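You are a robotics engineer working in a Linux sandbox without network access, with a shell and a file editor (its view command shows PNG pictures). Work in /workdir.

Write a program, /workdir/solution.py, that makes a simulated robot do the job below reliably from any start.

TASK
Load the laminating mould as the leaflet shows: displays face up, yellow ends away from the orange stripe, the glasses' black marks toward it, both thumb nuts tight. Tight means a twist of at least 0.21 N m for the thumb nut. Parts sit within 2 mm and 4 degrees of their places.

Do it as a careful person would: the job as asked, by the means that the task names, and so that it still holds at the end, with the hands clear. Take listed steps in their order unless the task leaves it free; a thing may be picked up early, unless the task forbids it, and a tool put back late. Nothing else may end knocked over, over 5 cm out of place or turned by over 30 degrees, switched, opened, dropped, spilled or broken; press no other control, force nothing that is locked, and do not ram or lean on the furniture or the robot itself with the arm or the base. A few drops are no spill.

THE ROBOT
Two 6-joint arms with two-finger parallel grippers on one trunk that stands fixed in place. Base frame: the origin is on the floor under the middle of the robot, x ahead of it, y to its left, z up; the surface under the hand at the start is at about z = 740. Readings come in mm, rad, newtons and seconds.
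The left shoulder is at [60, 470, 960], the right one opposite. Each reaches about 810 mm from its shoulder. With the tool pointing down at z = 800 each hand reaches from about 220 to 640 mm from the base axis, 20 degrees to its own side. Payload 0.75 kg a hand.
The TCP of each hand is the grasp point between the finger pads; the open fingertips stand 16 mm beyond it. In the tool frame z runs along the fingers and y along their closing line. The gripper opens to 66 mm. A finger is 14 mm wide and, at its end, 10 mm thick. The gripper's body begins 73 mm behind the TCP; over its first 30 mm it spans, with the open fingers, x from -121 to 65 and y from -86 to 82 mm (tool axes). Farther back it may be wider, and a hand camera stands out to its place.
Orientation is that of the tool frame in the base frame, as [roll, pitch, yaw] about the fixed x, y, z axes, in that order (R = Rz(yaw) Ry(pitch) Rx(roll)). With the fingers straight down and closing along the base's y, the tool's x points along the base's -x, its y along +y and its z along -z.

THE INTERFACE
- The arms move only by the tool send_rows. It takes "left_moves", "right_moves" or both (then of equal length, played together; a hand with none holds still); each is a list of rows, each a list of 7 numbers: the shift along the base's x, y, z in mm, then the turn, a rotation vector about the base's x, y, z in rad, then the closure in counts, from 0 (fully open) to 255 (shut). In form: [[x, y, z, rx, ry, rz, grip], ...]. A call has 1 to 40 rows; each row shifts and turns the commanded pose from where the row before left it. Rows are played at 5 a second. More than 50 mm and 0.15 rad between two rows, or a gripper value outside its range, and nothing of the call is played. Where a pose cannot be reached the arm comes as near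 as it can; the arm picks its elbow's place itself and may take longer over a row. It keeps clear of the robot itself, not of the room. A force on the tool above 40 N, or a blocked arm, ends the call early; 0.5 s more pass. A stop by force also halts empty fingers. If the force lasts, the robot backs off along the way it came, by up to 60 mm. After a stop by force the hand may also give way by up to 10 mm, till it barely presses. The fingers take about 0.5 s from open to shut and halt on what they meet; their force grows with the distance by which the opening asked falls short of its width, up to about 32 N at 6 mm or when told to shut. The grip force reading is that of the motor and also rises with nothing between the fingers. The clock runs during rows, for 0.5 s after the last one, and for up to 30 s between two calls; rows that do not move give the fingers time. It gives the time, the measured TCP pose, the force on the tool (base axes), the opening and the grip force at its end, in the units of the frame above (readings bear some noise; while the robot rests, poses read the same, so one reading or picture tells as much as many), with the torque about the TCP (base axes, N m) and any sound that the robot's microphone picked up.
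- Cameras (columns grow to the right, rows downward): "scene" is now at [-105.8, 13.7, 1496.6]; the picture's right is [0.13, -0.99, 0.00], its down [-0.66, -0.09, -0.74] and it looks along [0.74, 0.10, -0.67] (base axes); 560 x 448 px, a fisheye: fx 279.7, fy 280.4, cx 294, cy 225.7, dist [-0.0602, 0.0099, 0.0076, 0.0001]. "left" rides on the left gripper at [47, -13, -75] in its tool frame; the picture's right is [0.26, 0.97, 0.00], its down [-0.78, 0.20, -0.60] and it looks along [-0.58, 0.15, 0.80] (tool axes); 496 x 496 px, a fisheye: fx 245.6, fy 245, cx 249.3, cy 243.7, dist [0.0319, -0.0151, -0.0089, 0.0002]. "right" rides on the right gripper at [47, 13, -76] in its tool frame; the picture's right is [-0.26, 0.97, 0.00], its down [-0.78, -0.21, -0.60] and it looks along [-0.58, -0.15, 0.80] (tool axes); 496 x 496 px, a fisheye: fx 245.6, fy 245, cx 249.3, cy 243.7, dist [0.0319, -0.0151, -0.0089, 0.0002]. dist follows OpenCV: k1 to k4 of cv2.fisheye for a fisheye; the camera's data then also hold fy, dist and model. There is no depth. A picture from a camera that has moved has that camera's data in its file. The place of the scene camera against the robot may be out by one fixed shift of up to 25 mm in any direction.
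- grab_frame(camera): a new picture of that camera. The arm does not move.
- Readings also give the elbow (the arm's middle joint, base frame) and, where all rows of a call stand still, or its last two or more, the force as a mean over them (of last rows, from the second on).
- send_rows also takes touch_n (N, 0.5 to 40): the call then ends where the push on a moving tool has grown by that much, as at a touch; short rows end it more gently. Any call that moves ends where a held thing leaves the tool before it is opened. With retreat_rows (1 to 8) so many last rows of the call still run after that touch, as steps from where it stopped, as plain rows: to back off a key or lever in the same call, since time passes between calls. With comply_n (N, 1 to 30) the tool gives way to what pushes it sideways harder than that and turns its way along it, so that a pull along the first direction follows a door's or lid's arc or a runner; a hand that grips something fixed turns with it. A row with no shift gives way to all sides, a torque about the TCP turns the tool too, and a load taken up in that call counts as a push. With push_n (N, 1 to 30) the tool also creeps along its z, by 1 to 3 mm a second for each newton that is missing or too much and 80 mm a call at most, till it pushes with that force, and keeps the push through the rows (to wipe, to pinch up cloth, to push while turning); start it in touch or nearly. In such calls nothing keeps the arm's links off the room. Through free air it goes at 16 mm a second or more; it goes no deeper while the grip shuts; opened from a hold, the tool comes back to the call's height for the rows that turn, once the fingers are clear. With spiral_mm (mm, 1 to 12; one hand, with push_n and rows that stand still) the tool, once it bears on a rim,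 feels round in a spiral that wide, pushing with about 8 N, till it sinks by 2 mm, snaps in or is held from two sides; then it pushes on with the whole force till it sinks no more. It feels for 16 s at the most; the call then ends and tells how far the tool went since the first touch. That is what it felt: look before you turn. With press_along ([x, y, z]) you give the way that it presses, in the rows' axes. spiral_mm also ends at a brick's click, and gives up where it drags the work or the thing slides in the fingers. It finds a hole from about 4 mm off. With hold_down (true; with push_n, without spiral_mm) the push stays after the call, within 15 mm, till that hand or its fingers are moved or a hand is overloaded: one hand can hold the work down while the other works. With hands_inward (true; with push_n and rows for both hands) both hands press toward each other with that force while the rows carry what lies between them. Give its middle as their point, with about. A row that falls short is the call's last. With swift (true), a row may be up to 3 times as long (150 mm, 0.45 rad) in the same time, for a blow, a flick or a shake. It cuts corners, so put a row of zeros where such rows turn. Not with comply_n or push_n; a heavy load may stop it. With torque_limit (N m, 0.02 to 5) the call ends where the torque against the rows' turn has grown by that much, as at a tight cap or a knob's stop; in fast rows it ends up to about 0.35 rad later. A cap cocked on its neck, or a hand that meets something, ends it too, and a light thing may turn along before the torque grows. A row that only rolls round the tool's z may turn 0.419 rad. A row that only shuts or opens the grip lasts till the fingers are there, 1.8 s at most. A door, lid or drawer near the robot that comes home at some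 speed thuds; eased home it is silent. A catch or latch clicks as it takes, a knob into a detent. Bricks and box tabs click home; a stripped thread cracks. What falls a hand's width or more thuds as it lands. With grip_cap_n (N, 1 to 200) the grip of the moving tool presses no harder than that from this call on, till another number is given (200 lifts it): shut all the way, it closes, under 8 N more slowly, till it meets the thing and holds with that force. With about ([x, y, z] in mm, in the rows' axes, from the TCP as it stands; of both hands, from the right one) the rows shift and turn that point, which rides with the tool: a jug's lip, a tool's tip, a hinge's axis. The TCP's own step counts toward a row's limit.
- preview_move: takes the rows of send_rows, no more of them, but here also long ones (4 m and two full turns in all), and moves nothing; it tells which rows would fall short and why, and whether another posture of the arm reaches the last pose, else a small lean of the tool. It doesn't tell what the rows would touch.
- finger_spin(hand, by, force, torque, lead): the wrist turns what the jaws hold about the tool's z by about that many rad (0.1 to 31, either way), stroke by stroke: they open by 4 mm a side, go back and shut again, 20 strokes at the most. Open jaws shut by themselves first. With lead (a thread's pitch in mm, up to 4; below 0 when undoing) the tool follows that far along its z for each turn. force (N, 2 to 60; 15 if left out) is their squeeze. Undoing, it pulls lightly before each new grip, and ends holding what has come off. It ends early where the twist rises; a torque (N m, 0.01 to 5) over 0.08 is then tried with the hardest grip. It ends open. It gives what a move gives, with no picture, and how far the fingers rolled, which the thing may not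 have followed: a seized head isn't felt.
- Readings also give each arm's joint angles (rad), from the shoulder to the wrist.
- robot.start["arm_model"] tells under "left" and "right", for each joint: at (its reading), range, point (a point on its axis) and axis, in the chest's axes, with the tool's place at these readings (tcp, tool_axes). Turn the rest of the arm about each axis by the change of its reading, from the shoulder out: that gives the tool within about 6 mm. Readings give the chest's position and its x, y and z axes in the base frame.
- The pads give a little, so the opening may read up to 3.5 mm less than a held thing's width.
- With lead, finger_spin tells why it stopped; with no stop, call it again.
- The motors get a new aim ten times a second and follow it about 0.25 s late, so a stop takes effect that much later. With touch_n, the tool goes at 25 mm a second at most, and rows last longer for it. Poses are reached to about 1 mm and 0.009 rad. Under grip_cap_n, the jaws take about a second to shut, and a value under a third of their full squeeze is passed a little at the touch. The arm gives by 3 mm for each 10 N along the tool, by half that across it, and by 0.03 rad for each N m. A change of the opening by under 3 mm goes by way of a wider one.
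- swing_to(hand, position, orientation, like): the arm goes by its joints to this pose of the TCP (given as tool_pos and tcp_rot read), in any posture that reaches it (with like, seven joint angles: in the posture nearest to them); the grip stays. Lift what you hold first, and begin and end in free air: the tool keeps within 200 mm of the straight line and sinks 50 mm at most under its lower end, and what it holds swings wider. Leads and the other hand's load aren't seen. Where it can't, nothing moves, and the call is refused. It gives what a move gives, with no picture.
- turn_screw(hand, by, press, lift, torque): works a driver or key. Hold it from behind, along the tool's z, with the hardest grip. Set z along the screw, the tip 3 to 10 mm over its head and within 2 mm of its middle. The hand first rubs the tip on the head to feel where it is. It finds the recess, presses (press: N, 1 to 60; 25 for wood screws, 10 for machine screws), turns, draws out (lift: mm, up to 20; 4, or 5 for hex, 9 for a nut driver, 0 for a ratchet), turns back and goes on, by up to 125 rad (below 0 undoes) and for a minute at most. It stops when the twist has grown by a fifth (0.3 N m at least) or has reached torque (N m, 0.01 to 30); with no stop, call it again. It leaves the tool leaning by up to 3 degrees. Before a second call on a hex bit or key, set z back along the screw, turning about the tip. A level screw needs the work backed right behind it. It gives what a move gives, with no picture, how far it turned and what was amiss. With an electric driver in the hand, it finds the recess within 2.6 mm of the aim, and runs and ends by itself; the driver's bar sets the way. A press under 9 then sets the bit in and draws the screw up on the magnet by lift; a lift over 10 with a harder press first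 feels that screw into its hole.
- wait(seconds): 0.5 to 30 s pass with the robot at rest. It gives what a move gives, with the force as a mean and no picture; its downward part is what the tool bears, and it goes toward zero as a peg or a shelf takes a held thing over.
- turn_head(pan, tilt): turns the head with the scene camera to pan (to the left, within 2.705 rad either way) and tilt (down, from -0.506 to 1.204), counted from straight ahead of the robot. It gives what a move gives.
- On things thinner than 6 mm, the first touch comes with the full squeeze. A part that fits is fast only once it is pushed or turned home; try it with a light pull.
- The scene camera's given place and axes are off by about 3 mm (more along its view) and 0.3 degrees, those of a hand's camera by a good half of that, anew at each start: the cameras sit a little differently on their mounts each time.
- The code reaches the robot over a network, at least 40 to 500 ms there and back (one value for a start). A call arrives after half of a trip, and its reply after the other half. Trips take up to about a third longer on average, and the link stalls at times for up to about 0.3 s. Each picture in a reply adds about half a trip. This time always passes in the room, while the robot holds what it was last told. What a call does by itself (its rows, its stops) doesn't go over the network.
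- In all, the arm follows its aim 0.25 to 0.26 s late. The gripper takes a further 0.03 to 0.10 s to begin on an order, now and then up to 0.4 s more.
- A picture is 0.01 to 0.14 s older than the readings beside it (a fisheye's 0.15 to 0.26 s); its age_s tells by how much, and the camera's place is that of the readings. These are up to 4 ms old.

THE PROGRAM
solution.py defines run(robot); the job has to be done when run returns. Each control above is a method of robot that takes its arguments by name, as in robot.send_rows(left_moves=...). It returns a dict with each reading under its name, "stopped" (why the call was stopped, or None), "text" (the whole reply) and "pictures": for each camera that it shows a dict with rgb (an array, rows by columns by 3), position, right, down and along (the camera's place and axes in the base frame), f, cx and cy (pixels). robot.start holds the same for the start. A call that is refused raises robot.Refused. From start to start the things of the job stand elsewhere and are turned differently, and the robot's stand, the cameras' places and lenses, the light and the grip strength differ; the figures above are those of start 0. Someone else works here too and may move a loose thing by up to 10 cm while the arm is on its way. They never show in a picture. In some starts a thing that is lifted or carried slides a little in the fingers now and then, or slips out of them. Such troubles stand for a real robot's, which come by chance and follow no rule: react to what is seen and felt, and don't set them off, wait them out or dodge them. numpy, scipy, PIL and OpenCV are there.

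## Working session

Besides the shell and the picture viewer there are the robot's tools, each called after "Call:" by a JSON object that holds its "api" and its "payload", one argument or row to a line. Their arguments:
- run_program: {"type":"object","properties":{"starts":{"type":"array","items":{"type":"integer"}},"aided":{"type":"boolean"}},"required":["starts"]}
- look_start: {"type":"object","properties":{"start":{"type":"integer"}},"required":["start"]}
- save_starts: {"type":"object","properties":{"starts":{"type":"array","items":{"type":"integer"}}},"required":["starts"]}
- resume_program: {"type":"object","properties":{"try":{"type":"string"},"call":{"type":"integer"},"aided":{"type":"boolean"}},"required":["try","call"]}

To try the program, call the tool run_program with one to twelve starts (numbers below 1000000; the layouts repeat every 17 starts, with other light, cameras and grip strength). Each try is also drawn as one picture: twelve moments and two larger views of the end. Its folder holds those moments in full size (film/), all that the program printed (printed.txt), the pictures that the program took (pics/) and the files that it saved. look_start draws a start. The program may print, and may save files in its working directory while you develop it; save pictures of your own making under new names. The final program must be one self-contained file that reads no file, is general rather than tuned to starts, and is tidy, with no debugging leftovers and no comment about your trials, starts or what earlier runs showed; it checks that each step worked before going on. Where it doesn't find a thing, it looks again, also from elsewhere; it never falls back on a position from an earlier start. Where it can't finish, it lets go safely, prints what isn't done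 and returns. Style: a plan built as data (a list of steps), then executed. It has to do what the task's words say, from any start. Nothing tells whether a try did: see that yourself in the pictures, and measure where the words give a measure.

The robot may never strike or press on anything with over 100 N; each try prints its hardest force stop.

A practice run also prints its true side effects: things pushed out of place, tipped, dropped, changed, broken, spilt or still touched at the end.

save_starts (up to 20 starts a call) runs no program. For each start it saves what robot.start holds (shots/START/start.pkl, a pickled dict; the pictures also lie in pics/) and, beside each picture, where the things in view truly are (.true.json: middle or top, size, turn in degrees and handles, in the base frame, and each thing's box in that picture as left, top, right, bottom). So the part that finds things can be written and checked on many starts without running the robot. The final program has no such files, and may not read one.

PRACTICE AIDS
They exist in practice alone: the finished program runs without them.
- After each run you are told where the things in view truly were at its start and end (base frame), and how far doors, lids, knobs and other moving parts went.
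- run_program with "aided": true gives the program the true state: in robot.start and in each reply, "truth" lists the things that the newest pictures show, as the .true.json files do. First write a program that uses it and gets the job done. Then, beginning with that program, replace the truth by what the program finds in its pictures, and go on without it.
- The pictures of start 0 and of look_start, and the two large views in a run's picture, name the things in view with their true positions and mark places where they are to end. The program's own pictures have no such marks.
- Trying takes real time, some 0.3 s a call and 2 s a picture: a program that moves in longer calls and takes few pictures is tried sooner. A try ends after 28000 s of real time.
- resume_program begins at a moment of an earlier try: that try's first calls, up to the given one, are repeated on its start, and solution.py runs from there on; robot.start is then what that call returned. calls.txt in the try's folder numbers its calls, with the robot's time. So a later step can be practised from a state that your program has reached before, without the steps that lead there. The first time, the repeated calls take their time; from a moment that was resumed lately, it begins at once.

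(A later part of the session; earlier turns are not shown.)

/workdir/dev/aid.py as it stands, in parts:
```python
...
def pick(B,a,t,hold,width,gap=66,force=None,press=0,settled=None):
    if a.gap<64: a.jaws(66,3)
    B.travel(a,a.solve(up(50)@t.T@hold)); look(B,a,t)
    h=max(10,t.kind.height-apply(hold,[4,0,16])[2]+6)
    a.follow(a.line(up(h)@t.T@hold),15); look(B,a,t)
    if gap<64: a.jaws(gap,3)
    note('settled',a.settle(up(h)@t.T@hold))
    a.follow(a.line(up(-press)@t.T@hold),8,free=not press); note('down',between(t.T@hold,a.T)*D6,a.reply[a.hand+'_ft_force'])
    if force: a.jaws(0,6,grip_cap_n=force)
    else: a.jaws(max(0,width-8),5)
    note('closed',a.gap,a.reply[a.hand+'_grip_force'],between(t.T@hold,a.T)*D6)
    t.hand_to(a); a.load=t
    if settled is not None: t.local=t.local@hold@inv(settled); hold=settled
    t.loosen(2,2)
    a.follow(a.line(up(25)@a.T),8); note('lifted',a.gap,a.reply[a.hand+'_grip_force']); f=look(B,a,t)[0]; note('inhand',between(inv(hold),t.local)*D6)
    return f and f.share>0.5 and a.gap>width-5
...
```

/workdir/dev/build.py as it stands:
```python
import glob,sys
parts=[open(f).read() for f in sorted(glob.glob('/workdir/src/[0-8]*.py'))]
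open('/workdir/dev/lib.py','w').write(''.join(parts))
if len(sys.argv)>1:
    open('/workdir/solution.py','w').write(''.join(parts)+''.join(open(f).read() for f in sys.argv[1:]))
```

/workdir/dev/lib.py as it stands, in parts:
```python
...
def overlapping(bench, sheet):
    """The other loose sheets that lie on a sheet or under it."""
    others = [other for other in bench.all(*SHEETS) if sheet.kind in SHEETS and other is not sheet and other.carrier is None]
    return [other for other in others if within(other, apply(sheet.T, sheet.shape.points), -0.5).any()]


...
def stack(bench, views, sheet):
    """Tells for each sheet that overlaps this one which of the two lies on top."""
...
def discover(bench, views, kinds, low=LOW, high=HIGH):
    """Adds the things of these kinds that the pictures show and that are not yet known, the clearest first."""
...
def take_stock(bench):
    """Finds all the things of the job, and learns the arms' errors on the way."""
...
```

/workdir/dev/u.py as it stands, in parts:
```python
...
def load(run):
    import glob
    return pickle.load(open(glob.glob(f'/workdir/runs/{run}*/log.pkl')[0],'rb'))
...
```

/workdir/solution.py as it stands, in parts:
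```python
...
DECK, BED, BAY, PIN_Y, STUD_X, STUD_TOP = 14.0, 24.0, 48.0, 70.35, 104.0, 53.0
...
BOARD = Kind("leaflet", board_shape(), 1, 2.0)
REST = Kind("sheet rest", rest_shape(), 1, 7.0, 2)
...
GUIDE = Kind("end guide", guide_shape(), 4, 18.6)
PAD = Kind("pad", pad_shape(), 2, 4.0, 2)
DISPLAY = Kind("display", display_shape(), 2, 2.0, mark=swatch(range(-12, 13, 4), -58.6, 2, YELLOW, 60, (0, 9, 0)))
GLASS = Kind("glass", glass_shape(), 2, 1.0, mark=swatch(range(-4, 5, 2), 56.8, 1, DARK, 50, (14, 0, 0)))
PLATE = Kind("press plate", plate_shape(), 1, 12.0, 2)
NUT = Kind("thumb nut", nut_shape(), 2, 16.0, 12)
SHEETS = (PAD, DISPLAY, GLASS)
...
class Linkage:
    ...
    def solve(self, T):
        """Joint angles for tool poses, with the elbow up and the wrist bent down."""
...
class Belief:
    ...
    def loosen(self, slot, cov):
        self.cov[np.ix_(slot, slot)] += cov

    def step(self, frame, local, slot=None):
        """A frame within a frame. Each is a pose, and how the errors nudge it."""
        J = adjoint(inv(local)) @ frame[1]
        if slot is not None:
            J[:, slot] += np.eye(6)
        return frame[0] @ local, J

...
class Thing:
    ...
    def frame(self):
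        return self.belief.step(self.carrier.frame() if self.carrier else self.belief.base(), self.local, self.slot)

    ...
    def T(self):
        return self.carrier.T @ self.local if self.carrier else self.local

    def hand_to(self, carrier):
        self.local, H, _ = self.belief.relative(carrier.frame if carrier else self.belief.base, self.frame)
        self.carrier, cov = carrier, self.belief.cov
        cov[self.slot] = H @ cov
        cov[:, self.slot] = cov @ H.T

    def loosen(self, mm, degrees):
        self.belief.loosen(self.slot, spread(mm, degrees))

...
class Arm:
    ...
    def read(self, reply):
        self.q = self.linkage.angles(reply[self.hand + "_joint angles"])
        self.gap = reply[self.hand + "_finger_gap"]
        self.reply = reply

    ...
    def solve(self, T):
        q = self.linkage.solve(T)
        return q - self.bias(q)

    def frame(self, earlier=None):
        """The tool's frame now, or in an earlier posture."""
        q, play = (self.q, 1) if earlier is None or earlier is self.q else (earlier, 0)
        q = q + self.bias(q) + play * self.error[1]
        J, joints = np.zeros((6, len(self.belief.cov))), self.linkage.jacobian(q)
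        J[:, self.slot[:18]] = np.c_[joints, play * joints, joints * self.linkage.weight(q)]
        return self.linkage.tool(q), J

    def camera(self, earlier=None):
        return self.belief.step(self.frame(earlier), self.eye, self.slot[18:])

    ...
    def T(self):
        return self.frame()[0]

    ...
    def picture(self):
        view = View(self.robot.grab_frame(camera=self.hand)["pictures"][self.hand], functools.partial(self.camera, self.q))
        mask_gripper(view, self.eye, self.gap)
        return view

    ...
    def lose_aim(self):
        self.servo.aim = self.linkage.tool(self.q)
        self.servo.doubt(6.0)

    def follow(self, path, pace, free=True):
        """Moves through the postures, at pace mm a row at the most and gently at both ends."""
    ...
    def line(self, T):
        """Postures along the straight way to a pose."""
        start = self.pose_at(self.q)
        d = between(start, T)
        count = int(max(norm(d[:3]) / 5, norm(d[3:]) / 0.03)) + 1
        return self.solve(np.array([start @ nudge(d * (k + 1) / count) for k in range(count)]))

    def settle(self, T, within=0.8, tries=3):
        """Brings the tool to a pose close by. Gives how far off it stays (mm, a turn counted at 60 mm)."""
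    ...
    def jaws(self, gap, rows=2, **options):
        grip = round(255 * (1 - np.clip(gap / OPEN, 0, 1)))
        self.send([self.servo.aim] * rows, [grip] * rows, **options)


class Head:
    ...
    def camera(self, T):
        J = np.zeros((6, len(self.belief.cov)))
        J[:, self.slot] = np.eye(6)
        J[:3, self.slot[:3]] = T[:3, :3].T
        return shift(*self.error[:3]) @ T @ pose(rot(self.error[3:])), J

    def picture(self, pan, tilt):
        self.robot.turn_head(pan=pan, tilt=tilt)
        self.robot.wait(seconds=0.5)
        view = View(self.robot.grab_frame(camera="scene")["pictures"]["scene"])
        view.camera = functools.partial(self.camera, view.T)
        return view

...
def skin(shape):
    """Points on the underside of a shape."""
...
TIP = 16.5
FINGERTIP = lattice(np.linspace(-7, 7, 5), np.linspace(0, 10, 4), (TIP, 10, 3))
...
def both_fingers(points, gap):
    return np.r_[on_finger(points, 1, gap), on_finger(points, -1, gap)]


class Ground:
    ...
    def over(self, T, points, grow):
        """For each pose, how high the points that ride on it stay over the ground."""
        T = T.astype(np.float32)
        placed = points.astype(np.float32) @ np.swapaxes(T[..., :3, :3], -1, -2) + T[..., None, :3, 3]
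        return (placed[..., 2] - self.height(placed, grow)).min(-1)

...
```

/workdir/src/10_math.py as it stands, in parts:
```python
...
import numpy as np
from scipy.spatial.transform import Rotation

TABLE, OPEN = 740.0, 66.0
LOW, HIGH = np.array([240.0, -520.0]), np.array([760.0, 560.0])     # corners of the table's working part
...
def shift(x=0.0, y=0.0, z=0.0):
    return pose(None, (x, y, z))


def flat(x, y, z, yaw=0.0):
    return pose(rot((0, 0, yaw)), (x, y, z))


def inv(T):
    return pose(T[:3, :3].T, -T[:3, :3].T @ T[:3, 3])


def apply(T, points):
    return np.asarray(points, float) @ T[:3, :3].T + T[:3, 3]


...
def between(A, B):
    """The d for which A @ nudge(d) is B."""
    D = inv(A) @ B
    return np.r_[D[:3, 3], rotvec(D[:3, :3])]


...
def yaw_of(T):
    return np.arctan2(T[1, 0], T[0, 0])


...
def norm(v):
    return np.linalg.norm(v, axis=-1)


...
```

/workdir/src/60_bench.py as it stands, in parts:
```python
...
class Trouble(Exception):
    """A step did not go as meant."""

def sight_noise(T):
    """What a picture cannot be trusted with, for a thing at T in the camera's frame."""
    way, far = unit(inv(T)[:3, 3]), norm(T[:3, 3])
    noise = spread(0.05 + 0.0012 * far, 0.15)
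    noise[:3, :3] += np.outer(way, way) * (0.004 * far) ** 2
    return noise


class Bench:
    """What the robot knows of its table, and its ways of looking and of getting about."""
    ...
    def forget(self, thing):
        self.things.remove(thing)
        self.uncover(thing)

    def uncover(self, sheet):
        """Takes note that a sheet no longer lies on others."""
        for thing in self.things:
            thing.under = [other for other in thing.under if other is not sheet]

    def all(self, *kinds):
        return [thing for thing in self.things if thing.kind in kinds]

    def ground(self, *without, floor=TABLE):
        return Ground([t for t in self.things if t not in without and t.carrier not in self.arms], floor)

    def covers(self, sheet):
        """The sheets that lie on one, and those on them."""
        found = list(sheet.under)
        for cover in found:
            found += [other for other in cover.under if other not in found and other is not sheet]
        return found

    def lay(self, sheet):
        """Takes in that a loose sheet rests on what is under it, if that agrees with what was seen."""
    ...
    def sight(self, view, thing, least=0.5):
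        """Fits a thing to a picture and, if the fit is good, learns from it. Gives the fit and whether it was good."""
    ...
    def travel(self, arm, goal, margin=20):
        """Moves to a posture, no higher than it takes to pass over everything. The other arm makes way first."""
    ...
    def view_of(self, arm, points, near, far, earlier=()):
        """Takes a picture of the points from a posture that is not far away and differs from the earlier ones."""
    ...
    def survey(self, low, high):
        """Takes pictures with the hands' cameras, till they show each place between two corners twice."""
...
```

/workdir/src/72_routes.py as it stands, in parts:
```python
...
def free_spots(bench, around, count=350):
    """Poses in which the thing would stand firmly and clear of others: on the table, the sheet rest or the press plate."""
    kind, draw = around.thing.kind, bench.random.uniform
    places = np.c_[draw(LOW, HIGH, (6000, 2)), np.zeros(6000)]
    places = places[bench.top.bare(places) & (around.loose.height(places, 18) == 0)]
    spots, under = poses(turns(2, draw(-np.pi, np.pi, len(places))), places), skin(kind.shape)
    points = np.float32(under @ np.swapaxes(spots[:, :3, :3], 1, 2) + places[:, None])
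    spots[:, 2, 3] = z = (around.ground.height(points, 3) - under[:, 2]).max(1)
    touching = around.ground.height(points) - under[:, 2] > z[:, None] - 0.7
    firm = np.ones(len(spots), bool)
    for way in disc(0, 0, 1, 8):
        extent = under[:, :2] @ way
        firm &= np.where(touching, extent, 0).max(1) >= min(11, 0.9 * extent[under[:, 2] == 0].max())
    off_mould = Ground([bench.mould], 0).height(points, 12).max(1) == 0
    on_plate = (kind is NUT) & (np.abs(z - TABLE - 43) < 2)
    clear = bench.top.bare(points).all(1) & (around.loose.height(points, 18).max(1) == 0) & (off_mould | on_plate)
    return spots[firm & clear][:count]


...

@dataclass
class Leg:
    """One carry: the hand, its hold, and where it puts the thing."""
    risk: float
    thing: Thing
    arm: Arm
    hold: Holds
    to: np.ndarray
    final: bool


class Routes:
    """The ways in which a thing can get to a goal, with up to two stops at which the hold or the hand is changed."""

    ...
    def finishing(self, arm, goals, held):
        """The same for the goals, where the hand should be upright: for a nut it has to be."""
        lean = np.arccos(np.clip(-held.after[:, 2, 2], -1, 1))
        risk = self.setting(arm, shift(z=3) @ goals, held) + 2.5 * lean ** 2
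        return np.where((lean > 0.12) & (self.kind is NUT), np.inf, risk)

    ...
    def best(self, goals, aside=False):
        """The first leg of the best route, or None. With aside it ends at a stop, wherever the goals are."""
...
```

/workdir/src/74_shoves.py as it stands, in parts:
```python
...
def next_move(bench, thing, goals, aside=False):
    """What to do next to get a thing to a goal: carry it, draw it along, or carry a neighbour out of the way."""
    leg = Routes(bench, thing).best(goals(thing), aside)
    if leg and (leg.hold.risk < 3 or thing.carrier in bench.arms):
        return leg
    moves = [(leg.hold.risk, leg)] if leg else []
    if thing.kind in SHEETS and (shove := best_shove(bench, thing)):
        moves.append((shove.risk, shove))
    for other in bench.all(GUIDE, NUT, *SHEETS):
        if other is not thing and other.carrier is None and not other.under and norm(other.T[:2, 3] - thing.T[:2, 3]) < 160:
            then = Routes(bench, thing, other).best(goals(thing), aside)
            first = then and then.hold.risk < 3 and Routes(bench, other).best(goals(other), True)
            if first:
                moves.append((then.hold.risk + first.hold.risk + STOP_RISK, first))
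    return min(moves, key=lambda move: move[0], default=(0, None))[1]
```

```bash
cd /workdir && export OMP_NUM_THREADS=1 OPENBLAS_NUM_THREADS=1 && python - <<'EOF'
s=open('src/70_holds.py').read()
a=s.index('@dataclass\nclass Grip'); b=s.index('LEANS =')
s=s[:a]+'''@dataclass
class Grip:
    """How a kind of thing is held."""
    width: float            # between the fingers
    force: float            # N
    press: float            # how much deeper than its hold the hand is sent
    release: float          # the opening at which it is let go
    drop: float             # how high over its place in the mould it is let go


GRIPS = {GUIDE: Grip(14.2, 20, 0, 22, 4), PLATE: Grip(19.4, 40, 0, 34, 3), NUT: Grip(30, 15, 0, 44, 0),
         **{kind: Grip(58, 10, 2.5, OPEN, 1.5) for kind in SHEETS}}
'''+s[b:]
open('src/70_holds.py','w').write(s)
s=open('src/72_routes.py').read()
s=s.replace("shift(z=3) @ goals","shift(z=GRIPS[self.kind].drop) @ goals")
open('src/72_routes.py','w').write(s)
s=open('src/60_bench.py').read()
s=s.replace('''def sight_noise''','''class Lost(Trouble):
    """A thing is not where it was thought to be."""

    def __init__(self, thing):
        super().__init__(f"the {thing.kind.name} is not where it should be")
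        self.thing = thing


def sight_noise''')
s=s.replace('''    def uncover(self''','''    def neighbours(self, thing, within=150):
        return [t for t in self.all(GUIDE, NUT, *SHEETS) if t is not thing and t.carrier is None and norm(t.T[:2, 3] - thing.T[:2, 3]) < within]

    def uncover(self''')
open('src/60_bench.py','w').write(s)
s=open('src/74_shoves.py').read()
s=s.replace('''    for other in bench.all(GUIDE, NUT, *SHEETS):
        if other is not thing and other.carrier is None and not other.under and norm(other.T[:2, 3] - thing.T[:2, 3]) < 160:
''','''    for other in bench.neighbours(thing):
        if not other.under:
''')
open('src/74_shoves.py','w').write(s)
EOF
cat > src/80_handling.py <<'EOF'

# ---------------------------------------------------------------- taking, drawing along and putting down

def recognise(bench, view, thing):
    """Tells whether a picture shows the thing at its place or close by."""
    if bench.sight(view, thing)[1]:
        return True
    thing.loosen(*(([5, 5, 0.1], [0.03, 0.03, 2]) if thing.kind.big and thing.carrier is None else ([5, 5, 3], [5, 5, 6])))
    return bench.sight(view, thing, 0.58)[1]


def look_at(bench, arm, thing):
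    """Sees a thing from where the hand is or else from a better place, and gives that picture."""
    view, earlier = arm.picture(), [arm.q]
    while not recognise(bench, view, thing):
        if len(earlier) == 3:
            raise Lost(thing)
        view = bench.view_of(arm, apply(thing.T, thing.shape.corners), 150 + thing.shape.radius / 2, 240 + thing.shape.radius / 2, earlier)
        earlier.append(arm.q)
    return view


def inspect(bench, arm, thing, tool):
    """Looks at a thing and what lies about it, from above the pose in which the hand is to work on it."""
    bench.travel(arm, arm.solve(shift(z=60) @ tool))
    view = look_at(bench, arm, thing)
    for other in bench.neighbours(thing) + bench.all(REST) * (thing.kind in SHEETS):
        bench.sight(view, other)
    if thing.kind in SHEETS:
        stack(bench, [view], thing)
        bench.lay(thing)
    thing.fresh = True


def hover(bench, arm, thing, tool, gap):
    """Brings the fingertips just over a pose that is given in a thing's frame. Gives their height, or None if the thing lies otherwise than planned."""
    planned = thing.T
    height = 7 - bench.ground().over(planned @ tool, np.r_[both_fingers(FINGERTIP, gap), both_fingers(FINGERTIP, 0)], 6)
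    bench.travel(arm, arm.solve(shift(z=height) @ planned @ tool))
    arm.settle(shift(z=height) @ thing.T @ tool, 2.0, 1)
    seen = recognise(bench, arm.picture(), thing)
    if not seen or norm(between(planned, thing.T) * [1, 1, 1, 60, 60, 60]) > 5:
        thing.fresh, thing.misses = False, thing.misses + (not seen)
        return None
    if gap < OPEN:
        arm.jaws(gap, 3)
    note('settled', arm.settle(shift(z=height) @ thing.T @ tool, 1.0))
    return height


def stir(bench, thing):
    """Takes note that a thing is being moved, and that those it touches may move too."""
    for other in bench.neighbours(thing):
        other.fresh = False
        other.loosen(*(([3, 3, 1.5], [2, 2, 3]) if thing in other.under else ([0.7, 0.7, 0], [0, 0, 0.7])))
    bench.uncover(thing)
    thing.fresh = False


def holding(arm):
    return -4.5 < arm.gap - arm.hold.width < 3.5


def let_go(bench, arm, gap, height):
    """Opens the jaws and lifts the hand clear."""
    arm.jaws(gap, 4)
    if arm.load:
        arm.load.hand_to(None)
    arm.load = None
    arm.follow(arm.line(shift(z=height) @ arm.T), 10)
    if gap < OPEN:
        arm.jaws(OPEN, 3)


def watch_load(bench, arm, *others):
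    """Makes sure that the hand still holds its load, and sees how that sits in the fingers."""
    thing = arm.load
    if not holding(arm):
        let_go(bench, arm, OPEN, 30)
        raise Lost(thing)
    view = arm.picture()
    thing.loosen(0.6, 1.0)
    seen = recognise(bench, view, thing)
    if not seen:
        thing.loosen(8, 15)
        seen = bench.sight(view, thing)[1]
    for other in others:
        if not bench.sight(view, other, 0.4)[1] and other is bench.mould:
            raise Lost(other)
    return seen


def take(bench, leg):
    arm, thing, hold, grip = leg.arm, leg.thing, leg.hold, GRIPS[leg.thing.kind]
    height = hover(bench, arm, thing, hold.before, hold.gap)
    if height is None:
        return
    arm.follow(arm.line(shift(z=-grip.press) @ thing.T @ hold.before), 6, free=not grip.press)
    note('down', between(thing.T @ hold.before, arm.T) * D6, arm.reply[arm.hand + '_ft_force'])
    arm.jaws(0, 6, grip_cap_n=grip.force)
    note('closed', arm.gap, arm.reply[arm.hand + '_grip_force'], between(thing.T @ hold.before, arm.T) * D6)
    arm.hold = hold
    if not holding(arm):
        thing.loosen([4, 4, 1], [1, 1, 5])
        thing.fresh, thing.misses = False, thing.misses + 1
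        let_go(bench, arm, hold.gap, height + 10)
        raise Trouble(f"the fingers missed the {thing.kind.name}")
    stir(bench, thing)
    thing.hand_to(arm)
    thing.put(inv(hold.after), 2, [3, 3, 2 + np.degrees(norm(between(hold.before, hold.after)[3:]))])
    arm.load = thing
    arm.follow(arm.line(shift(z=height + 8) @ arm.T), 6)
    watch_load(bench, arm)
    note('in hand', arm.gap, between(inv(hold.after), thing.local) * D6, thing.ends)


def shove(bench, move):
    arm, thing = move.arm, move.thing
    height = hover(bench, arm, thing, move.tools[0], move.gap)
    if height is None:
        return
    tools = shift(z=-3.5) @ thing.T @ move.tools
    arm.follow(arm.line(tools[0]), 4, free=False)
    note('pressed', between(tools[0], arm.T) * D6, arm.reply[arm.hand + '_ft_force'])
    arm.follow(arm.solve(tools), 6, free=False)
    note('drawn', between(tools[-1], arm.T) * D6, arm.reply[arm.hand + '_ft_force'])
    stir(bench, thing)
    doubt = 3 + 0.15 * norm(move.to[:2, 3])
    thing.put(thing.T @ move.to, [doubt, doubt, 3], [4, 4, 4 + 0.3 * np.degrees(abs(yaw_of(move.to)))])
    thing.shoves += 1
    for rest in bench.all(REST):
        rest.loosen([2, 2, 0], [0, 0, 0.5])
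    let_go(bench, arm, move.gap, 50)
    planned = thing.T
    view = look_at(bench, arm, thing)
    note('shoved', between(planned, thing.T) * D6)
    for other in overlapping(bench, thing):
        other.under.append(thing)


def lower(bench, leg):
    """Brings the load down to its place. Gives the place in the mould's frame and the height it came from,
    or None if the load has slid in the fingers and the carry has to be planned anew."""
    arm, thing, mould = leg.arm, leg.thing, bench.mould
    on_mould = norm(leg.to[:2, 3] - mould.T[:2, 3]) < 140
    place, held = inv(mould.T) @ leg.to, thing.local
    marks = [mould] if on_mould else [rest for rest in bench.all(REST) if leg.to[2, 3] > TABLE + 2]

    def aim(height):
        return shift(z=height) @ (mould.T @ place if on_mould else leg.to) @ inv(thing.local)

    height = max(3 - bench.ground().over(leg.to, skin(thing.shape), 4), 8)
    bench.travel(arm, arm.solve(aim(height + 8)))
    for above in (height, height) if leg.final else (height,):
        if not watch_load(bench, arm, *marks):
            raise Trouble(f"the {thing.kind.name} is not seen in the hand")
        if norm(between(held, thing.local) * [1, 1, 1, 60, 60, 60]) > 5:
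            return None
        note('settled', arm.settle(aim(above), 0.7 if leg.final else 2.0))
    drop = GRIPS[thing.kind].drop if leg.final else 1.5
    arm.follow(arm.line(aim(drop)), 4, free=False)
    watch_load(bench, arm, *marks[:on_mould])
    off = between(aim(drop) @ thing.local, thing.T)
    note('lowered', off * D6, arm.reply[arm.hand + '_ft_force'])
    if leg.final and (off[2] > 3 or norm(off[3:5]) > 0.05 or norm(off[:2]) > 2.5):
        arm.follow(arm.line(aim(height + 4)), 4)
        raise Trouble(f"the {thing.kind.name} did not go in")
    return place, height


def seated(thing, place, local):
    off = between(place, local)
    note('seated?', off * D6)
    return norm(off[:2]) < 1.7 and abs(off[2]) < 2.0 and norm(off[3:5]) < 0.035 and (abs(off[5]) < 0.04 or thing.kind is NUT)


def put(bench, leg):
    arm, thing, grip = leg.arm, leg.thing, GRIPS[leg.thing.kind]
    lowered = lower(bench, leg)
    if lowered is None:
        return
    place, height = lowered
    if leg.final and thing.kind is NUT:
        tighten(bench, arm, place)
    let_go(bench, arm, min(grip.release - grip.width + arm.hold.width, OPEN), 50)
    if leg.final:
        thing.hand_to(bench.mould)
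        thing.put(place, [1.5, 1.5, 2.5], 2)
        thing.hand_to(None)
    else:
        thing.put(leg.to, [2, 2, 1], [1.5, 1.5, 3])
    thing.misses = thing.shoves = 0
    view = look_at(bench, arm, thing)
    if leg.final:
        bench.sight(view, bench.mould, 0.4)
        if not seated(thing, place, inv(bench.mould.T) @ thing.T):
            raise Trouble(f"the {thing.kind.name} is not seated")
        thing.hand_to(bench.mould)
        thing.put(place, 0.4, 0.4)


def tighten(bench, arm, place):
    nut = arm.load
    arm.follow(arm.line(shift(z=-5) @ arm.T), 3, free=False)
    note('on stud', (inv(bench.mould.T) @ nut.T)[:3, 3], arm.reply[arm.hand + '_ft_force'], arm.q)
    watch_load(bench, arm, bench.mould)
    note('on stud', (inv(bench.mould.T) @ nut.T)[:3, 3], nut.local[:3, 3])
    for _ in range(5):
        arm.take(bench.robot.finger_spin(hand=arm.hand, by=31, force=15, torque=0.3, lead=1.25))
        note(arm.reply['text'].split('time:')[0], arm.reply['text'][-300:], (inv(bench.mould.T) @ arm.T)[:3, 3], arm.gap, arm.q, arm.reply['time'])
        arm.picture()
        if 'twist' in arm.reply['text'] or arm.reply['stopped']:
            break
    arm.lose_aim()
EOF
cat > src/85_job.py <<'EOF'

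# ---------------------------------------------------------------- the job

@dataclass
class Step:
    """All things of one kind go to their places. A place lists, in the mould's frame, the poses that are right for it."""
    text: str
    kind: Kind
    places: list


def in_bays(z, *turns):
    return [np.array([flat(x, 0, z, turn) for turn in turns]) for x in (-BAY, BAY)]


PLAN = [
    Step("set the end guides on their pins, arms inward", GUIDE,
         [np.array([flat(x, y, DECK, np.pi * (y > 0))]) for x in (-BAY, BAY) for y in (PIN_Y, -PIN_Y)]),
    Step("lay a pad in each bay", PAD, in_bays(BED, 0, np.pi)),
    Step("lay the displays on the pads, yellow ends away from the stripe", DISPLAY, in_bays(BED + 4, 0)),
    Step("lay the glasses on the displays, black marks toward the stripe", GLASS, in_bays(BED + 6, 0)),
    Step("set the press plate over the studs", PLATE, [np.array([flat(0, 0, BED + 7, turn) for turn in (0, np.pi)])]),
    Step("tighten a thumb nut on each stud", NUT,
         [np.array([flat(x, 0, STUD_TOP + 0.5, turn) for turn in np.arange(12) * np.pi / 6]) for x in (-STUD_X, STUD_X)]),
]


def open_places(bench, step):
    done = [thing.local[:2, 3] for thing in bench.all(step.kind) if thing.carrier is bench.mould]
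    return [place for place in step.places if all(norm(place[0, :2, 3] - at) > 10 for at in done)]


def choose(bench, step):
    """The thing to load next and its place: the easiest pair of the best sharing out."""
    things, places = [thing for thing in bench.all(step.kind) if thing.carrier is not bench.mould], open_places(bench, step)
    risks = np.zeros((len(things), len(places)))
    for row, thing in zip(risks, things):
        routes = Routes(bench, thing, *bench.covers(thing))
        legs = [routes.best(bench.mould.T @ place) for place in places]
        row[:] = [leg.risk if leg else 12 for leg in legs]

    def order(pair):
        thing = things[pair[0]]
        on_mould = thing.carrier is not None or norm(thing.T[:2, 3] - bench.mould.T[:2, 3]) < 130
        return risks[pair] + 20 * len(bench.covers(thing)) - 100 * on_mould

    i, j = min(zip(*linear_sum_assignment(risks)), key=order)
    return things[i], places[j]


def advance(bench, thing, place):
    """Makes one move toward getting a thing to its place."""
    def goals(other):
        places = [place] if other is thing else next(step.places for step in PLAN if step.kind is other.kind)
        return bench.mould.T @ np.concatenate(places)

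    held = [arm.load for arm in bench.arms if arm.load]
    first = (held + [other for other in [thing] + bench.covers(thing) if not other.under] + [thing])[0]
    move = next_move(bench, first, goals, first is not thing)
    note('MOVE', describe(move) if move else None)
    if move is None:
        arm = min(bench.arms, key=lambda arm: norm(arm.linkage.shoulder - first.T[:3, 3]))
        if not held:
            bench.view_of(arm, apply(first.T, first.shape.corners), 150, 240)
            look_at(bench, arm, first)
        raise Trouble(f"no hand gets at the {first.kind.name}")
    if held:
        put(bench, move)
    elif not move.thing.fresh:
        inspect(bench, move.arm, move.thing, move.thing.T @ (move.tools[0] if isinstance(move, Shove) else move.hold.before))
    else:
        (shove if isinstance(move, Shove) else take)(bench, move)


def seek(bench, kind, near):
    """Looks for the missing things of a kind: first about a place, then all over the table."""
    for low, high in ((np.maximum(near - 150, LOW), np.minimum(near + 150, HIGH)), (LOW, HIGH)):
        if discover(bench, bench.survey(low, high), [kind], low, high):
            return
    raise Trouble(f"a {kind.name} is not to be found")


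def carry_out(bench, step):
    """Does one step of the plan; a trouble leads to a new look and a new try."""
    troubles, thing, lost = 0, None, bench.mould.T[:2, 3]
    for _ in range(40 * len(step.places)):
        if not open_places(bench, step):
            return
        try:
            if all(other.carrier is bench.mould for other in bench.all(step.kind)):
                seek(bench, step.kind, lost)
            if thing not in bench.things or thing.carrier is bench.mould:
                thing, place = choose(bench, step)
            advance(bench, thing, place)
        except Trouble as trouble:
            note('TROUBLE', trouble)
            troubles += 1
            if troubles > 8:
                raise
            if isinstance(trouble, Lost) and trouble.thing is not bench.mould:
                lost = trouble.thing.T[:2, 3]
                bench.forget(trouble.thing)
                seek(bench, trouble.thing.kind, lost)
    raise Trouble("it took too many moves")


def run(robot):
    bench, left = Bench(robot), list(PLAN)
    try:
        take_stock(bench)
        while left:
            carry_out(bench, left[0])
            left.pop(0)
    except Trouble as trouble:
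        print(f"Stopped: {trouble}. Not done:", "; ".join(step.text for step in left))
    for arm in bench.arms:
        bench.travel(arm, arm.parked)
EOF
sed -i 's/^from scipy.spatial.transform import Rotation/from scipy.optimize import linear_sum_assignment\nfrom scipy.spatial.transform import Rotation/' src/10_math.py
cat > dev/rec.py <<'EOF'

import pickle as _pickle, time as _time, traceback as _tb
D6=np.array([1,1,1,57.3,57.3,57.3])
def describe(m):
    t=m.thing; s=t.kind.name.split()[-1][:3]+'(%d,%d,%.1f)'%tuple(t.T[:3,3]-[0,0,740])+m.arm.hand[0].upper()+('*' if t.fresh else '')+('H' if t.carrier is m.arm else '')
    if isinstance(m,Shove): d=(t.T@m.to); return s+' SHOVE%.1f[%d,%d,%d]g%d'%(m.risk,*(d[:2,3]-t.T[:2,3]),np.degrees(yaw_of(m.to)),m.gap)
    H=m.hold.after; lean=np.arcsin(H[2,0]); sk=np.degrees(norm(between(m.hold.before,H)[3:])); p=apply(H,[0,0,TIP])
    return s+' %.1f/%.1f'%(m.hold.risk,m.risk)+(' l%.2f'%lean if abs(lean)>.01 else '')+(' s%d'%sk if sk>1 else '')+(' r%.2f'%H[2,1] if abs(H[2,1])>.01 else '')+' p%d,%d,%d'%tuple(p)+(' >' if not m.final else ' =')+'(%d,%d,%d)'%tuple(m.to[:3,3]-[0,0,740])
class _Rec:
    def __init__(s,robot): s.robot=robot; s.start=robot.start; s.Refused=robot.Refused; s.log=[('start',{},robot.start)]
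    def __getattr__(s,name):
        def call(**kw):
            r=getattr(s.robot,name)(**kw); s.log.append((name,kw,r))
            if r.get('stopped') or 'out of reach' in r.get('text','') or 'sound' in r.get('text',''): note('!!',name,r.get('stopped'),[l for l in r['text'].split('\n') if 'reach' in l or 'sound' in l])
            return r
        return call
_run=run
_notes=open('notes.txt','w')
REC=None
def note(*a):
    _notes.write('[%d] '%(len(REC.log)-1)+' '.join(np.array2string(x,precision=2,suppress_small=True,max_line_width=200) if isinstance(x,np.ndarray) else '%.2f'%x if isinstance(x,(float,np.floating)) else str(x) for x in a)+'\n'); _notes.flush()
_sight=Bench.sight
def _sight2(s,view,thing,least=0.5):
    out=_sight(s,view,thing,least); e=REC.log[-1]
    if e[0]=='grab_frame' and view.rgb is np.asarray(e[2]['pictures'][e[1]['camera']]['rgb']):
        e[2].update(cam=view.camera()[0],things=[(t.kind.name,t.T) for t in s.things if t.kind is not BOARD])
    return out
Bench.sight=_sight2
def run(robot):
    global REC
    REC=_Rec(robot)
    try: _run(REC)
    except Exception: print(_tb.format_exc()[-900:])
    finally: _pickle.dump(REC.log,open('log.pkl','wb')); note('END cpu',_time.process_time())
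EOF
cat > dev/e6.py <<'EOF'

PLAN=PLAN[4:]; PLAN[0].places=[shift(z=-7)@p for p in PLAN[0].places]
_fs=free_spots
EOF
sed -i 's/np.abs(z - TABLE - 43) < 2)/np.abs(z - TABLE - 40) < 5)/' src/72_routes.py
python dev/build.py dev/e6.py dev/rec.py && python -c "
import ast;ast.parse(open('solution.py').read())" && python -m pyflakes solution.py 2>/dev/null | head
```

```text
(no output)
```

Call:
{"api": "run_program", "payload": {
  "starts": [1,5,11],
  "aided": true
}}

```text
start 1: the program ran to its end; ended at 230 s after 89 calls; force stops 0; side effects: wm plate is still touched; picture: runs/013_start1/film.png
truly, at the start (base frame, mm): laminating mould middle [376.0, 135.0, 766.0], turned -90.0 degrees; end guide middle [367.0, -129.0, 751.0], turned 163.0 degrees; end guide middle [309.0, -55.0, 751.0], turned -164.0 degrees; end guide middle [606.0, -86.0, 751.0], turned -44.0 degrees; end guide middle [524.0, -125.0, 751.0], turned -67.0 degrees; silicone pad middle [537.0, 432.0, 753.0], turned 161.0 degrees; silicone pad middle [587.0, 86.0, 752.0], turned 63.0 degrees; bare display middle [661.0, 383.0, 741.0], turned -176.0 degrees; bare display middle [533.0, 211.0, 754.0], turned -27.0 degrees; cover glass middle [634.0, 354.0, 749.0], turned -68.0 degrees; cover glass middle [551.0, 183.0, 752.0], turned 81.0 degrees; press plate middle [381.0, 405.0, 759.0], turned -82.0 degrees; thumb nut middle [627.0, -163.0, 748.0], turned 90.0 degrees; thumb nut middle [431.0, -72.0, 748.0], turned -176.0 degrees; sheet rest middle [563.0, 250.0, 745.0], turned -90.0 degrees; battery cell middle [345.0, -305.0, 743.0], turned -84.0 degrees
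truly, at the end (base frame, mm): laminating mould middle [376.0, 135.0, 766.0], turned -90.0 degrees; end guide middle [367.0, -129.0, 751.0], turned 163.0 degrees; end guide middle [309.0, -55.0, 751.0], turned -164.0 degrees; end guide middle [606.0, -86.0, 751.0], turned -44.0 degrees; end guide middle [524.0, -125.0, 751.0], turned -67.0 degrees; silicone pad middle [537.0, 432.0, 753.0], turned 161.0 degrees; silicone pad middle [587.0, 86.0, 752.0], turned 63.0 degrees; bare display middle [533.0, 211.0, 754.0], turned -27.0 degrees; press plate middle [375.0, 136.0, 789.0], turned 90.0 degrees; thumb nut middle [627.0, -163.0, 748.0], turned 90.0 degrees; thumb nut middle [431.0, -72.0, 748.0], turned -176.0 degrees; sheet rest middle [563.0, 250.0, 745.0], turned -90.0 degrees; battery cell middle [345.0, -370.0, 743.0], turned -90.0 degrees; earpiece middle [425.0, -370.0, 743.0], turned -96.0 degrees; battery cell middle [345.0, -305.0, 743.0], turned -84.0 degrees; zoom camera middle [505.0, -265.0, 744.0], turned -90.0 degrees
Traceback (most recent call last):
  File "solution.py", line 2208, in run
    try: _run(REC)
         ~~~~^^^^^
  File "solution.py", line 2168, in run
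    carry_out(bench, left[0])
    ~~~~~~~~~^^^^^^^^^^^^^^^^
  File "solution.py", line 2150, in carry_out
    advance(bench, thing, place)
    ~~~~~~~^^^^^^^^^^^^^^^^^^^^^
  File "solution.py", line 2124, in advance
    put(bench, move)
    ~~~^^^^^^^^^^^^^
  File "solution.py", line 2021, in put
    lowered = lower(bench, leg)
  File "solution.py", line 2004, in lower
    watch_load(bench, arm, *marks[:on_mould])
                            ~~~~~^^^^^^^^^^^
TypeError: slice indices must be integers or None or have an __index__ method

start 5: the program ran to its end; ended at 325 s after 126 calls; force stops 0; side effects: none; picture: runs/013_start5/film.png
truly, at the start (base frame, mm): laminating mould middle [374.0, -105.0, 766.0], turned -99.0 degrees; end guide middle [332.0, -345.0, 751.0], turned -169.0 degrees; end guide middle [322.0, -416.0, 751.0], turned -3.0 degrees; end guide middle [465.0, -419.0, 751.0], turned 93.0 degrees; end guide middle [492.0, -323.0, 751.0], turned 149.0 degrees; silicone pad middle [595.0, 248.0, 752.0], turned -83.0 degrees; silicone pad middle [605.0, 161.0, 752.0], turned -95.0 degrees; bare display middle [605.0, -216.0, 752.0], turned 79.0 degrees; bare display middle [562.0, -97.0, 754.0], turned -178.0 degrees; cover glass middle [625.0, -155.0, 755.0], turned 35.0 degrees; cover glass middle [627.0, -115.0, 752.0], turned 55.0 degrees; press plate middle [423.0, 167.0, 759.0], turned -94.0 degrees; thumb nut middle [316.0, -285.0, 748.0], turned 136.0 degrees; thumb nut middle [620.0, -320.0, 748.0], turned -135.0 degrees; battery cell middle [345.0, -505.0, 743.0], turned -84.0 degrees; main board middle [435.0, -505.0, 743.0], turned -90.0 degrees
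truly, at the end (base frame, mm): laminating mould middle [374.0, -105.0, 766.0], turned -99.0 degrees; end guide middle [332.0, -345.0, 751.0], turned -169.0 degrees; end guide middle [322.0, -416.0, 751.0], turned -3.0 degrees; end guide middle [465.0, -419.0, 751.0], turned 93.0 degrees; end guide middle [492.0, -323.0, 751.0], turned 149.0 degrees; silicone pad middle [595.0, 248.0, 752.0], turned -83.0 degrees; silicone pad middle [605.0, 161.0, 752.0], turned -95.0 degrees; bare display middle [605.0, -216.0, 752.0], turned 79.0 degrees; bare display middle [562.0, -97.0, 754.0], turned -178.0 degrees; cover glass middle [625.0, -155.0, 755.0], turned 35.0 degrees; cover glass middle [627.0, -115.0, 752.0], turned 55.0 degrees; press plate middle [421.0, 171.0, 759.0], turned -93.0 degrees; thumb nut middle [316.0, -285.0, 748.0], turned 136.0 degrees; thumb nut middle [620.0, -320.0, 748.0], turned -135.0 degrees; battery cell middle [345.0, -570.0, 743.0], turned -90.0 degrees; battery cell middle [345.0, -505.0, 743.0], turned -84.0 degrees
Stopped: a press plate is not to be found. Not done: set the press plate over the studs; tighten a thumb nut on each stud

start 11: the program ran to its end; ended at 224 s after 84 calls; force stops 0; side effects: wm plate is still touched; picture: runs/013_start11/film.png
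truly, at the start (base frame, mm): laminating mould middle [366.0, 38.0, 766.0], turned -90.0 degrees; end guide middle [628.0, -338.0, 751.0], turned -59.0 degrees; end guide middle [492.0, -167.0, 751.0], turned 108.0 degrees; end guide middle [398.0, -281.0, 751.0], turned 117.0 degrees; end guide middle [301.0, -269.0, 751.0], turned -1.0 degrees; silicone pad middle [648.0, 418.0, 748.0], turned -92.0 degrees; silicone pad middle [618.0, 283.0, 752.0], turned 101.0 degrees; bare display middle [580.0, -46.0, 752.0], turned -4.0 degrees; bare display middle [515.0, 151.0, 752.0], turned -174.0 degrees; cover glass middle [646.0, 224.0, 750.0], turned 92.0 degrees; cover glass middle [610.0, 36.0, 751.0], turned 97.0 degrees; press plate middle [395.0, 299.0, 759.0], turned -88.0 degrees; thumb nut middle [683.0, -178.0, 748.0], turned -105.0 degrees; thumb nut middle [329.0, -162.0, 748.0], turned -158.0 degrees; sheet rest middle [563.0, 150.0, 745.0], turned -90.0 degrees; battery cell middle [345.0, -405.0, 743.0], turned -84.0 degrees
truly, at the end (base frame, mm): laminating mould middle [366.0, 38.0, 766.0], turned -90.0 degrees; end guide middle [628.0, -338.0, 751.0], turned -59.0 degrees; end guide middle [492.0, -167.0, 751.0], turned 108.0 degrees; end guide middle [398.0, -281.0, 751.0], turned 117.0 degrees; end guide middle [301.0, -269.0, 751.0], turned -1.0 degrees; silicone pad middle [648.0, 418.0, 748.0], turned -92.0 degrees; silicone pad middle [618.0, 283.0, 752.0], turned 101.0 degrees; bare display middle [580.0, -46.0, 752.0], turned -4.0 degrees; bare display middle [515.0, 151.0, 752.0], turned -174.0 degrees; cover glass middle [646.0, 224.0, 750.0], turned 92.0 degrees; cover glass middle [610.0, 36.0, 751.0], turned 97.0 degrees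; press plate middle [366.0, 38.0, 791.0], turned 90.0 degrees; thumb nut middle [683.0, -178.0, 748.0], turned -105.0 degrees; thumb nut middle [329.0, -162.0, 748.0], turned -158.0 degrees; sheet rest middle [563.0, 150.0, 745.0], turned -90.0 degrees; battery cell middle [345.0, -470.0, 743.0], turned -90.0 degrees
Traceback (most recent call last):
  File "solution.py", line 2208, in run
    try: _run(REC)
         ~~~~^^^^^
  File "solution.py", line 2168, in run
    carry_out(bench, left[0])
    ~~~~~~~~~^^^^^^^^^^^^^^^^
  File "solution.py", line 2150, in carry_out
    advance(bench, thing, place)
    ~~~~~~~^^^^^^^^^^^^^^^^^^^^^
  File "solution.py", line 2124, in advance
    put(bench, move)
    ~~~^^^^^^^^^^^^^
  File "solution.py", line 2021, in put
    lowered = lower(bench, leg)
  File "solution.py", line 2004, in lower
    watch_load(bench, arm, *marks[:on_mould])
                            ~~~~~^^^^^^^^^^^
TypeError: slice indices must be integers or None or have an __index__ method
```

```bash
cd /workdir && grep -v "best\|stack\|  lay" runs/013_start1/notes.txt | awk -F'[][]' '$2>66' | cut -c1-170; echo; grep -v "best\|stack\|  lay" runs/013_start5/notes.txt | awk -F'[][]' '$2>72' | cut -c1-170 | head -70
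```

```text
[67]   fit press plate share 0.95 sup 1013 cost 8.79 [-0.48 -0.15 -1.93  0.23  0.12 -0.  ] 
[67] MOVE pla(383,404,-0.5)L* 0.0/0.2 p0,0,17 =(376,135,24)
[70]   fit press plate share 0.93 sup 1123 cost 8.93 [-0.5  -0.19 -1.7   0.14  0.07 -0.09] 
[74] settled 2.22
[75] down [-1.92 -0.87 -0.29  0.11 -0.13  0.09] [-0.3, -0.8, -0.4]
[76] closed 19.80 25.90 [-1.8  -0.6  -0.29  0.16 -0.05 -0.03]
[78]   fit press plate share 0.88 sup 892 cost 1.44 [ 0.08  1.87 -1.7   0.07 -0.06  0.08] 
[78] in hand 19.80 [ 0.08  1.86 -1.63  0.07 -0.06  0.08] 0.00
[78] MOVE pla(383,404,30.6)LH 0.0/0.2 p0,-1,18 =(376,135,24)
[81]   fit press plate share 0.86 sup 873 cost 0.08 [-0.17  0.04 -0.05 -0.04 -0.05 -0.02] 
[81]   fit mould share 0.56 sup 403 cost 2.85 [ 0.35  0.66  1.39  0.11 -0.1  -0.06] 
[84] settled 1.52
[85]   fit press plate share 0.84 sup 852 cost 0.01 [-0.01  0.02 -0.06  0.05  0.01 -0.  ] 
[85]   fit mould share 0.57 sup 407 cost 0.57 [ 0.26  0.36  0.55  0.04 -0.07  0.02] 
[88] settled 0.70
[89] END cpu 32.15

[75] settled 1.11
[76] down [-0.35 -0.48 -0.28  0.04  0.05 -0.66] [-0.8, 2.0, 0.2]
[77] closed 20.00 33.00 [-0.28 -0.04 -0.28 -0.08  0.07 -0.48]
[80] TROUBLE the press plate is not where it should be
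[82]   fit mould share 0.69 sup 678 cost 6.17 [-0.37 -0.64  2.46 -0.12 -0.25 -0.07] 
[84]   fit mould share 0.77 sup 841 cost 5.74 [-2.11 -0.03  3.02  0.03 -0.23 -0.04] 
[86]   fit mould share 0.72 sup 862 cost 5.14 [-1.31  0.25  1.92 -0.12 -0.31  0.12] 
[92]   fit mould share 0.75 sup 1253 cost 4.11 [-0.    0.8   2.56  0.05 -0.07 -0.11] 
[96]   fit mould share 0.71 sup 331 cost 6.40 [-4.17  0.01  2.43  0.12 -0.13  0.06] 
[100]   fit mould share 0.70 sup 327 cost 6.96 [-3.3   1.34  1.61 -0.08 -0.3   0.11] 
[102]   fit mould share 0.76 sup 1034 cost 2.63 [-1.22 -0.1   2.07 -0.05 -0.06  0.  ] 
[104]   fit mould share 0.52 sup 109 cost 4.73 [-3.18  1.26 -0.67  0.    0.1   0.04] 
[107]   fit mould share 0.52 sup 135 cost 6.50 [ 2.63 -1.17 -0.45 -0.22 -0.05 -0.12] 
[109]   fit mould share 0.70 sup 1128 cost 3.69 [0.89 0.14 2.3  0.08 0.21 0.01] 
[111]   fit mould share 0.79 sup 1447 cost 0.72 [-0.02  0.1   0.79  0.06  0.09  0.03] 
[113]   fit mould share 0.68 sup 882 cost 1.22 [ 1.16  0.07  0.12 -0.05 -0.11  0.04] 
[115]   fit mould share 0.74 sup 468 cost 0.41 [ 0.35  0.09  0.53 -0.05  0.03  0.09] 
[118]   fit mould share 0.74 sup 1034 cost 2.92 [-0.24 -0.14  1.39 -0.16  0.14 -0.03] 
[120]   fit mould share 0.64 sup 250 cost 1.63 [ 0.75  0.91  1.29 -0.05  0.05 -0.08] 
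[122]   fit mould share 0.70 sup 514 cost 1.67 [-0.04  0.99  1.57 -0.01  0.01 -0.07] 
[124]   fit mould share 0.70 sup 870 cost 5.82 [ 1.36  3.71  1.17  0.15  0.16 -0.04] 
[126] END cpu 39.93
```

```bash
cd /workdir && grep -v "stack\|  lay" runs/013_start5/notes.txt | awk -F'[][]' '$2>62 && $2<100' | grep -v "fit mould" | cut -c1-170 | tail -32; python - <<'EOF'
import pickle,numpy as np
L=pickle.load(open('runs/013_start5/log.pkl','rb'))
for i in range(76,81):
    n,kw,r=L[i]; print(i,n,{k:(v if not isinstance(v,list) else len(v)) for k,v in kw.items()},r.get('stopped'),r.get('left_finger_gap'),r.get('left_tool_pos'),r['text'][:100].split('\n')[0])
L=pickle.load(open('runs/013_start1/log.pkl','rb'))
for i in range(68,76):
    n,kw,r=L[i]; print(i,n,r.get('time'),r.get('left_tool_pos'),np.round(np.sum(kw['left_moves'],0)[:3],2) if 'left_moves' in kw else '',len(kw.get('left_moves',[])),r.get('left_joint angles'))
EOF
```

```text
[66]   fit end guide share 0.70 sup 415 cost 1.06 [ 0.06  0.62  0.58 -0.13 -0.05 -0.05] 
[66]   fit end guide share 0.72 sup 416 cost 2.25 [-0.29 -0.77 -0.49 -0.04 -0.05  0.08] 
[66]   fit end guide share 0.61 sup 319 cost 4.76 [-0.   -1.21 -0.55  0.02 -0.02  0.04] 
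[66]   fit end guide share 0.77 sup 390 cost 1.20 [-0.29  0.23  0.65  0.06  0.01 -0.01] 
[66] best thumb nut 0.66 [ 310.66 -286.59  739.75] [0.66 0.66 0.22 0.1  0.14 0.13 0.11 0.22]
[66]   fit thumb nut share 0.89 sup 130 cost 6.82 [-0.58 -0.06 -3.12  0.02  0.01 -1.  ] 
[66]   fit thumb nut share 0.71 sup 102 cost 8.82 [ 0.25  0.93 -2.34 -0.    0.01 -0.41] 
[66]   fit thumb nut share 0.70 sup 91 cost 3.08 [-0.02 -0.84 -1.71  0.    0.01  0.08] 
[66]   fit thumb nut share 0.73 sup 92 cost 5.79 [-1.88  1.17 -1.43 -0.03 -0.02 -0.02] 
[66] best thumb nut 0.66 [ 613.84 -324.78  739.83] [0.66 0.22 0.1  0.14 0.13 0.11 0.22]
[66]   fit thumb nut share 0.89 sup 137 cost 5.15 [-0.53  0.61 -2.42  0.    0.05 -1.47] 
[66]   fit thumb nut share 0.77 sup 122 cost 6.70 [-0.08 -1.4  -0.64 -0.   -0.03 -0.41] 
[66]   fit thumb nut share 0.77 sup 96 cost 4.59 [ 2.15  0.24 -1.46 -0.02  0.02 -0.17] 
[66]   fit thumb nut share 0.57 sup 57 cost 1.41 [ 0.51  0.18 -0.6  -0.02 -0.   -0.13] BAD
[66] best end guide 0.65 [ 315.87 -410.92  740.02] [0.65 0.65 0.36 0.36 0.02 0.02 0.02 0.18 0.41 0.5 ]
[66]   fit end guide share 0.65 sup 338 cost 0.42 [-0.37 -0.39  0.65  0.02 -0.04  0.28] 
[66]   fit end guide share 0.77 sup 459 cost 2.97 [ 0.19  0.69 -0.92  0.08  0.05 -0.33] 
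[66]   fit end guide share 0.63 sup 296 cost 4.53 [ 0.35  0.52  0.98  0.03 -0.01 -0.09] 
[66]   fit end guide share 0.65 sup 213 cost 1.55 [-0.6  -0.72  1.43  0.01 -0.04 -0.01] 
[66] best end guide 0.65 [ 451.01 -422.96  739.94] [0.65 0.36 0.36 0.02 0.02 0.02 0.18 0.41 0.5 ]
[66]   fit end guide share 0.70 sup 454 cost 0.32 [ 0.51 -1.   -0.09 -0.07  0.01 -0.08] 
[66]   fit end guide share 0.63 sup 415 cost 7.78 [-0.87  1.16 -0.16  0.02 -0.01  0.11] 
[66]   fit end guide share 0.70 sup 331 cost 3.26 [-0.59  0.74  0.18 -0.09 -0.02 -0.06] 
[66]   fit end guide share 0.68 sup 309 cost 0.85 [ 0.04 -0.22 -0.62 -0.06  0.    0.04] 
[66] MOVE pla(423,164,-0.3)L 0.6/2.0 l-0.60 p0,-5,20 =(370,-107,24)
[68]   fit press plate share 0.90 sup 923 cost 3.09 [-0.25 -0.13 -1.    0.11  0.17 -0.1 ] 
[68] MOVE pla(423,164,-0.4)L* 0.6/2.0 l-0.60 p0,-5,20 =(370,-107,24)
[71]   fit press plate share 0.86 sup 848 cost 7.23 [-1.35 -0.4  -0.51 -0.09  0.22 -0.3 ] 
[75] settled 1.11
[76] down [-0.35 -0.48 -0.28  0.04  0.05 -0.66] [-0.8, 2.0, 0.2]
[77] closed 20.00 33.00 [-0.28 -0.04 -0.28 -0.08  0.07 -0.48]
[80] TROUBLE the press plate is not where it should be
76 send_rows {'left_moves': 7} None 39.8 [424.5, 174.2, 773.1] time: 207.9
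77 send_rows {'left_moves': 6, 'grip_cap_n': 40} None 20.0 [424.4, 174.3, 773.2] time: 209.9
78 send_rows {'left_moves': 9} None 0.2 [422.2, 176.5, 805.9] time: 212.3
79 send_rows {'left_moves': 4} None 66.2 [423.5, 174.6, 808.1] time: 214.1
80 send_rows {'left_moves': 7} None 66.2 [423.3, 175.7, 837.2] time: 216.1
68 send_rows 195.4 [378.8, 405.5, 800.2] [ -0.09   0.23 -32.29] 6 [0.176, 0.276, 0.0, 2.183, 0.049, 0.702, 0.335]
69 send_rows 196.7 [380.9, 406.6, 800.5] [ 0.77 -0.59  0.24] 3 [0.178, 0.276, 0.0, 2.18, 0.049, 0.696, 0.34]
70 grab_frame None None  0 None
71 send_rows 198.4 [378.8, 406.0, 800.4] [0. 0. 0.] 3 [0.178, 0.276, 0.0, 2.18, 0.045, 0.703, 0.342]
72 send_rows 200.4 [380.5, 406.4, 801.6] [-0.05  0.08 -0.31] 3 [0.178, 0.276, 0.0, 2.173, 0.044, 0.712, 0.342]
73 send_rows 201.6 [381.1, 405.1, 802.5] [ 0.1  -0.17 -0.29] 3 [0.178, 0.276, 0.0, 2.171, 0.049, 0.71, 0.342]
74 send_rows 202.9 [381.5, 406.2, 802.6] [-0.14  0.   -0.2 ] 3 [0.178, 0.276, 0.0, 2.171, 0.045, 0.707, 0.342]
75 send_rows 205.2 [383.2, 406.3, 773.4] [  0.36   0.72 -27.78] 8 [0.178, 0.358, 0.0, 2.18, 0.049, 0.613, 0.34]
```

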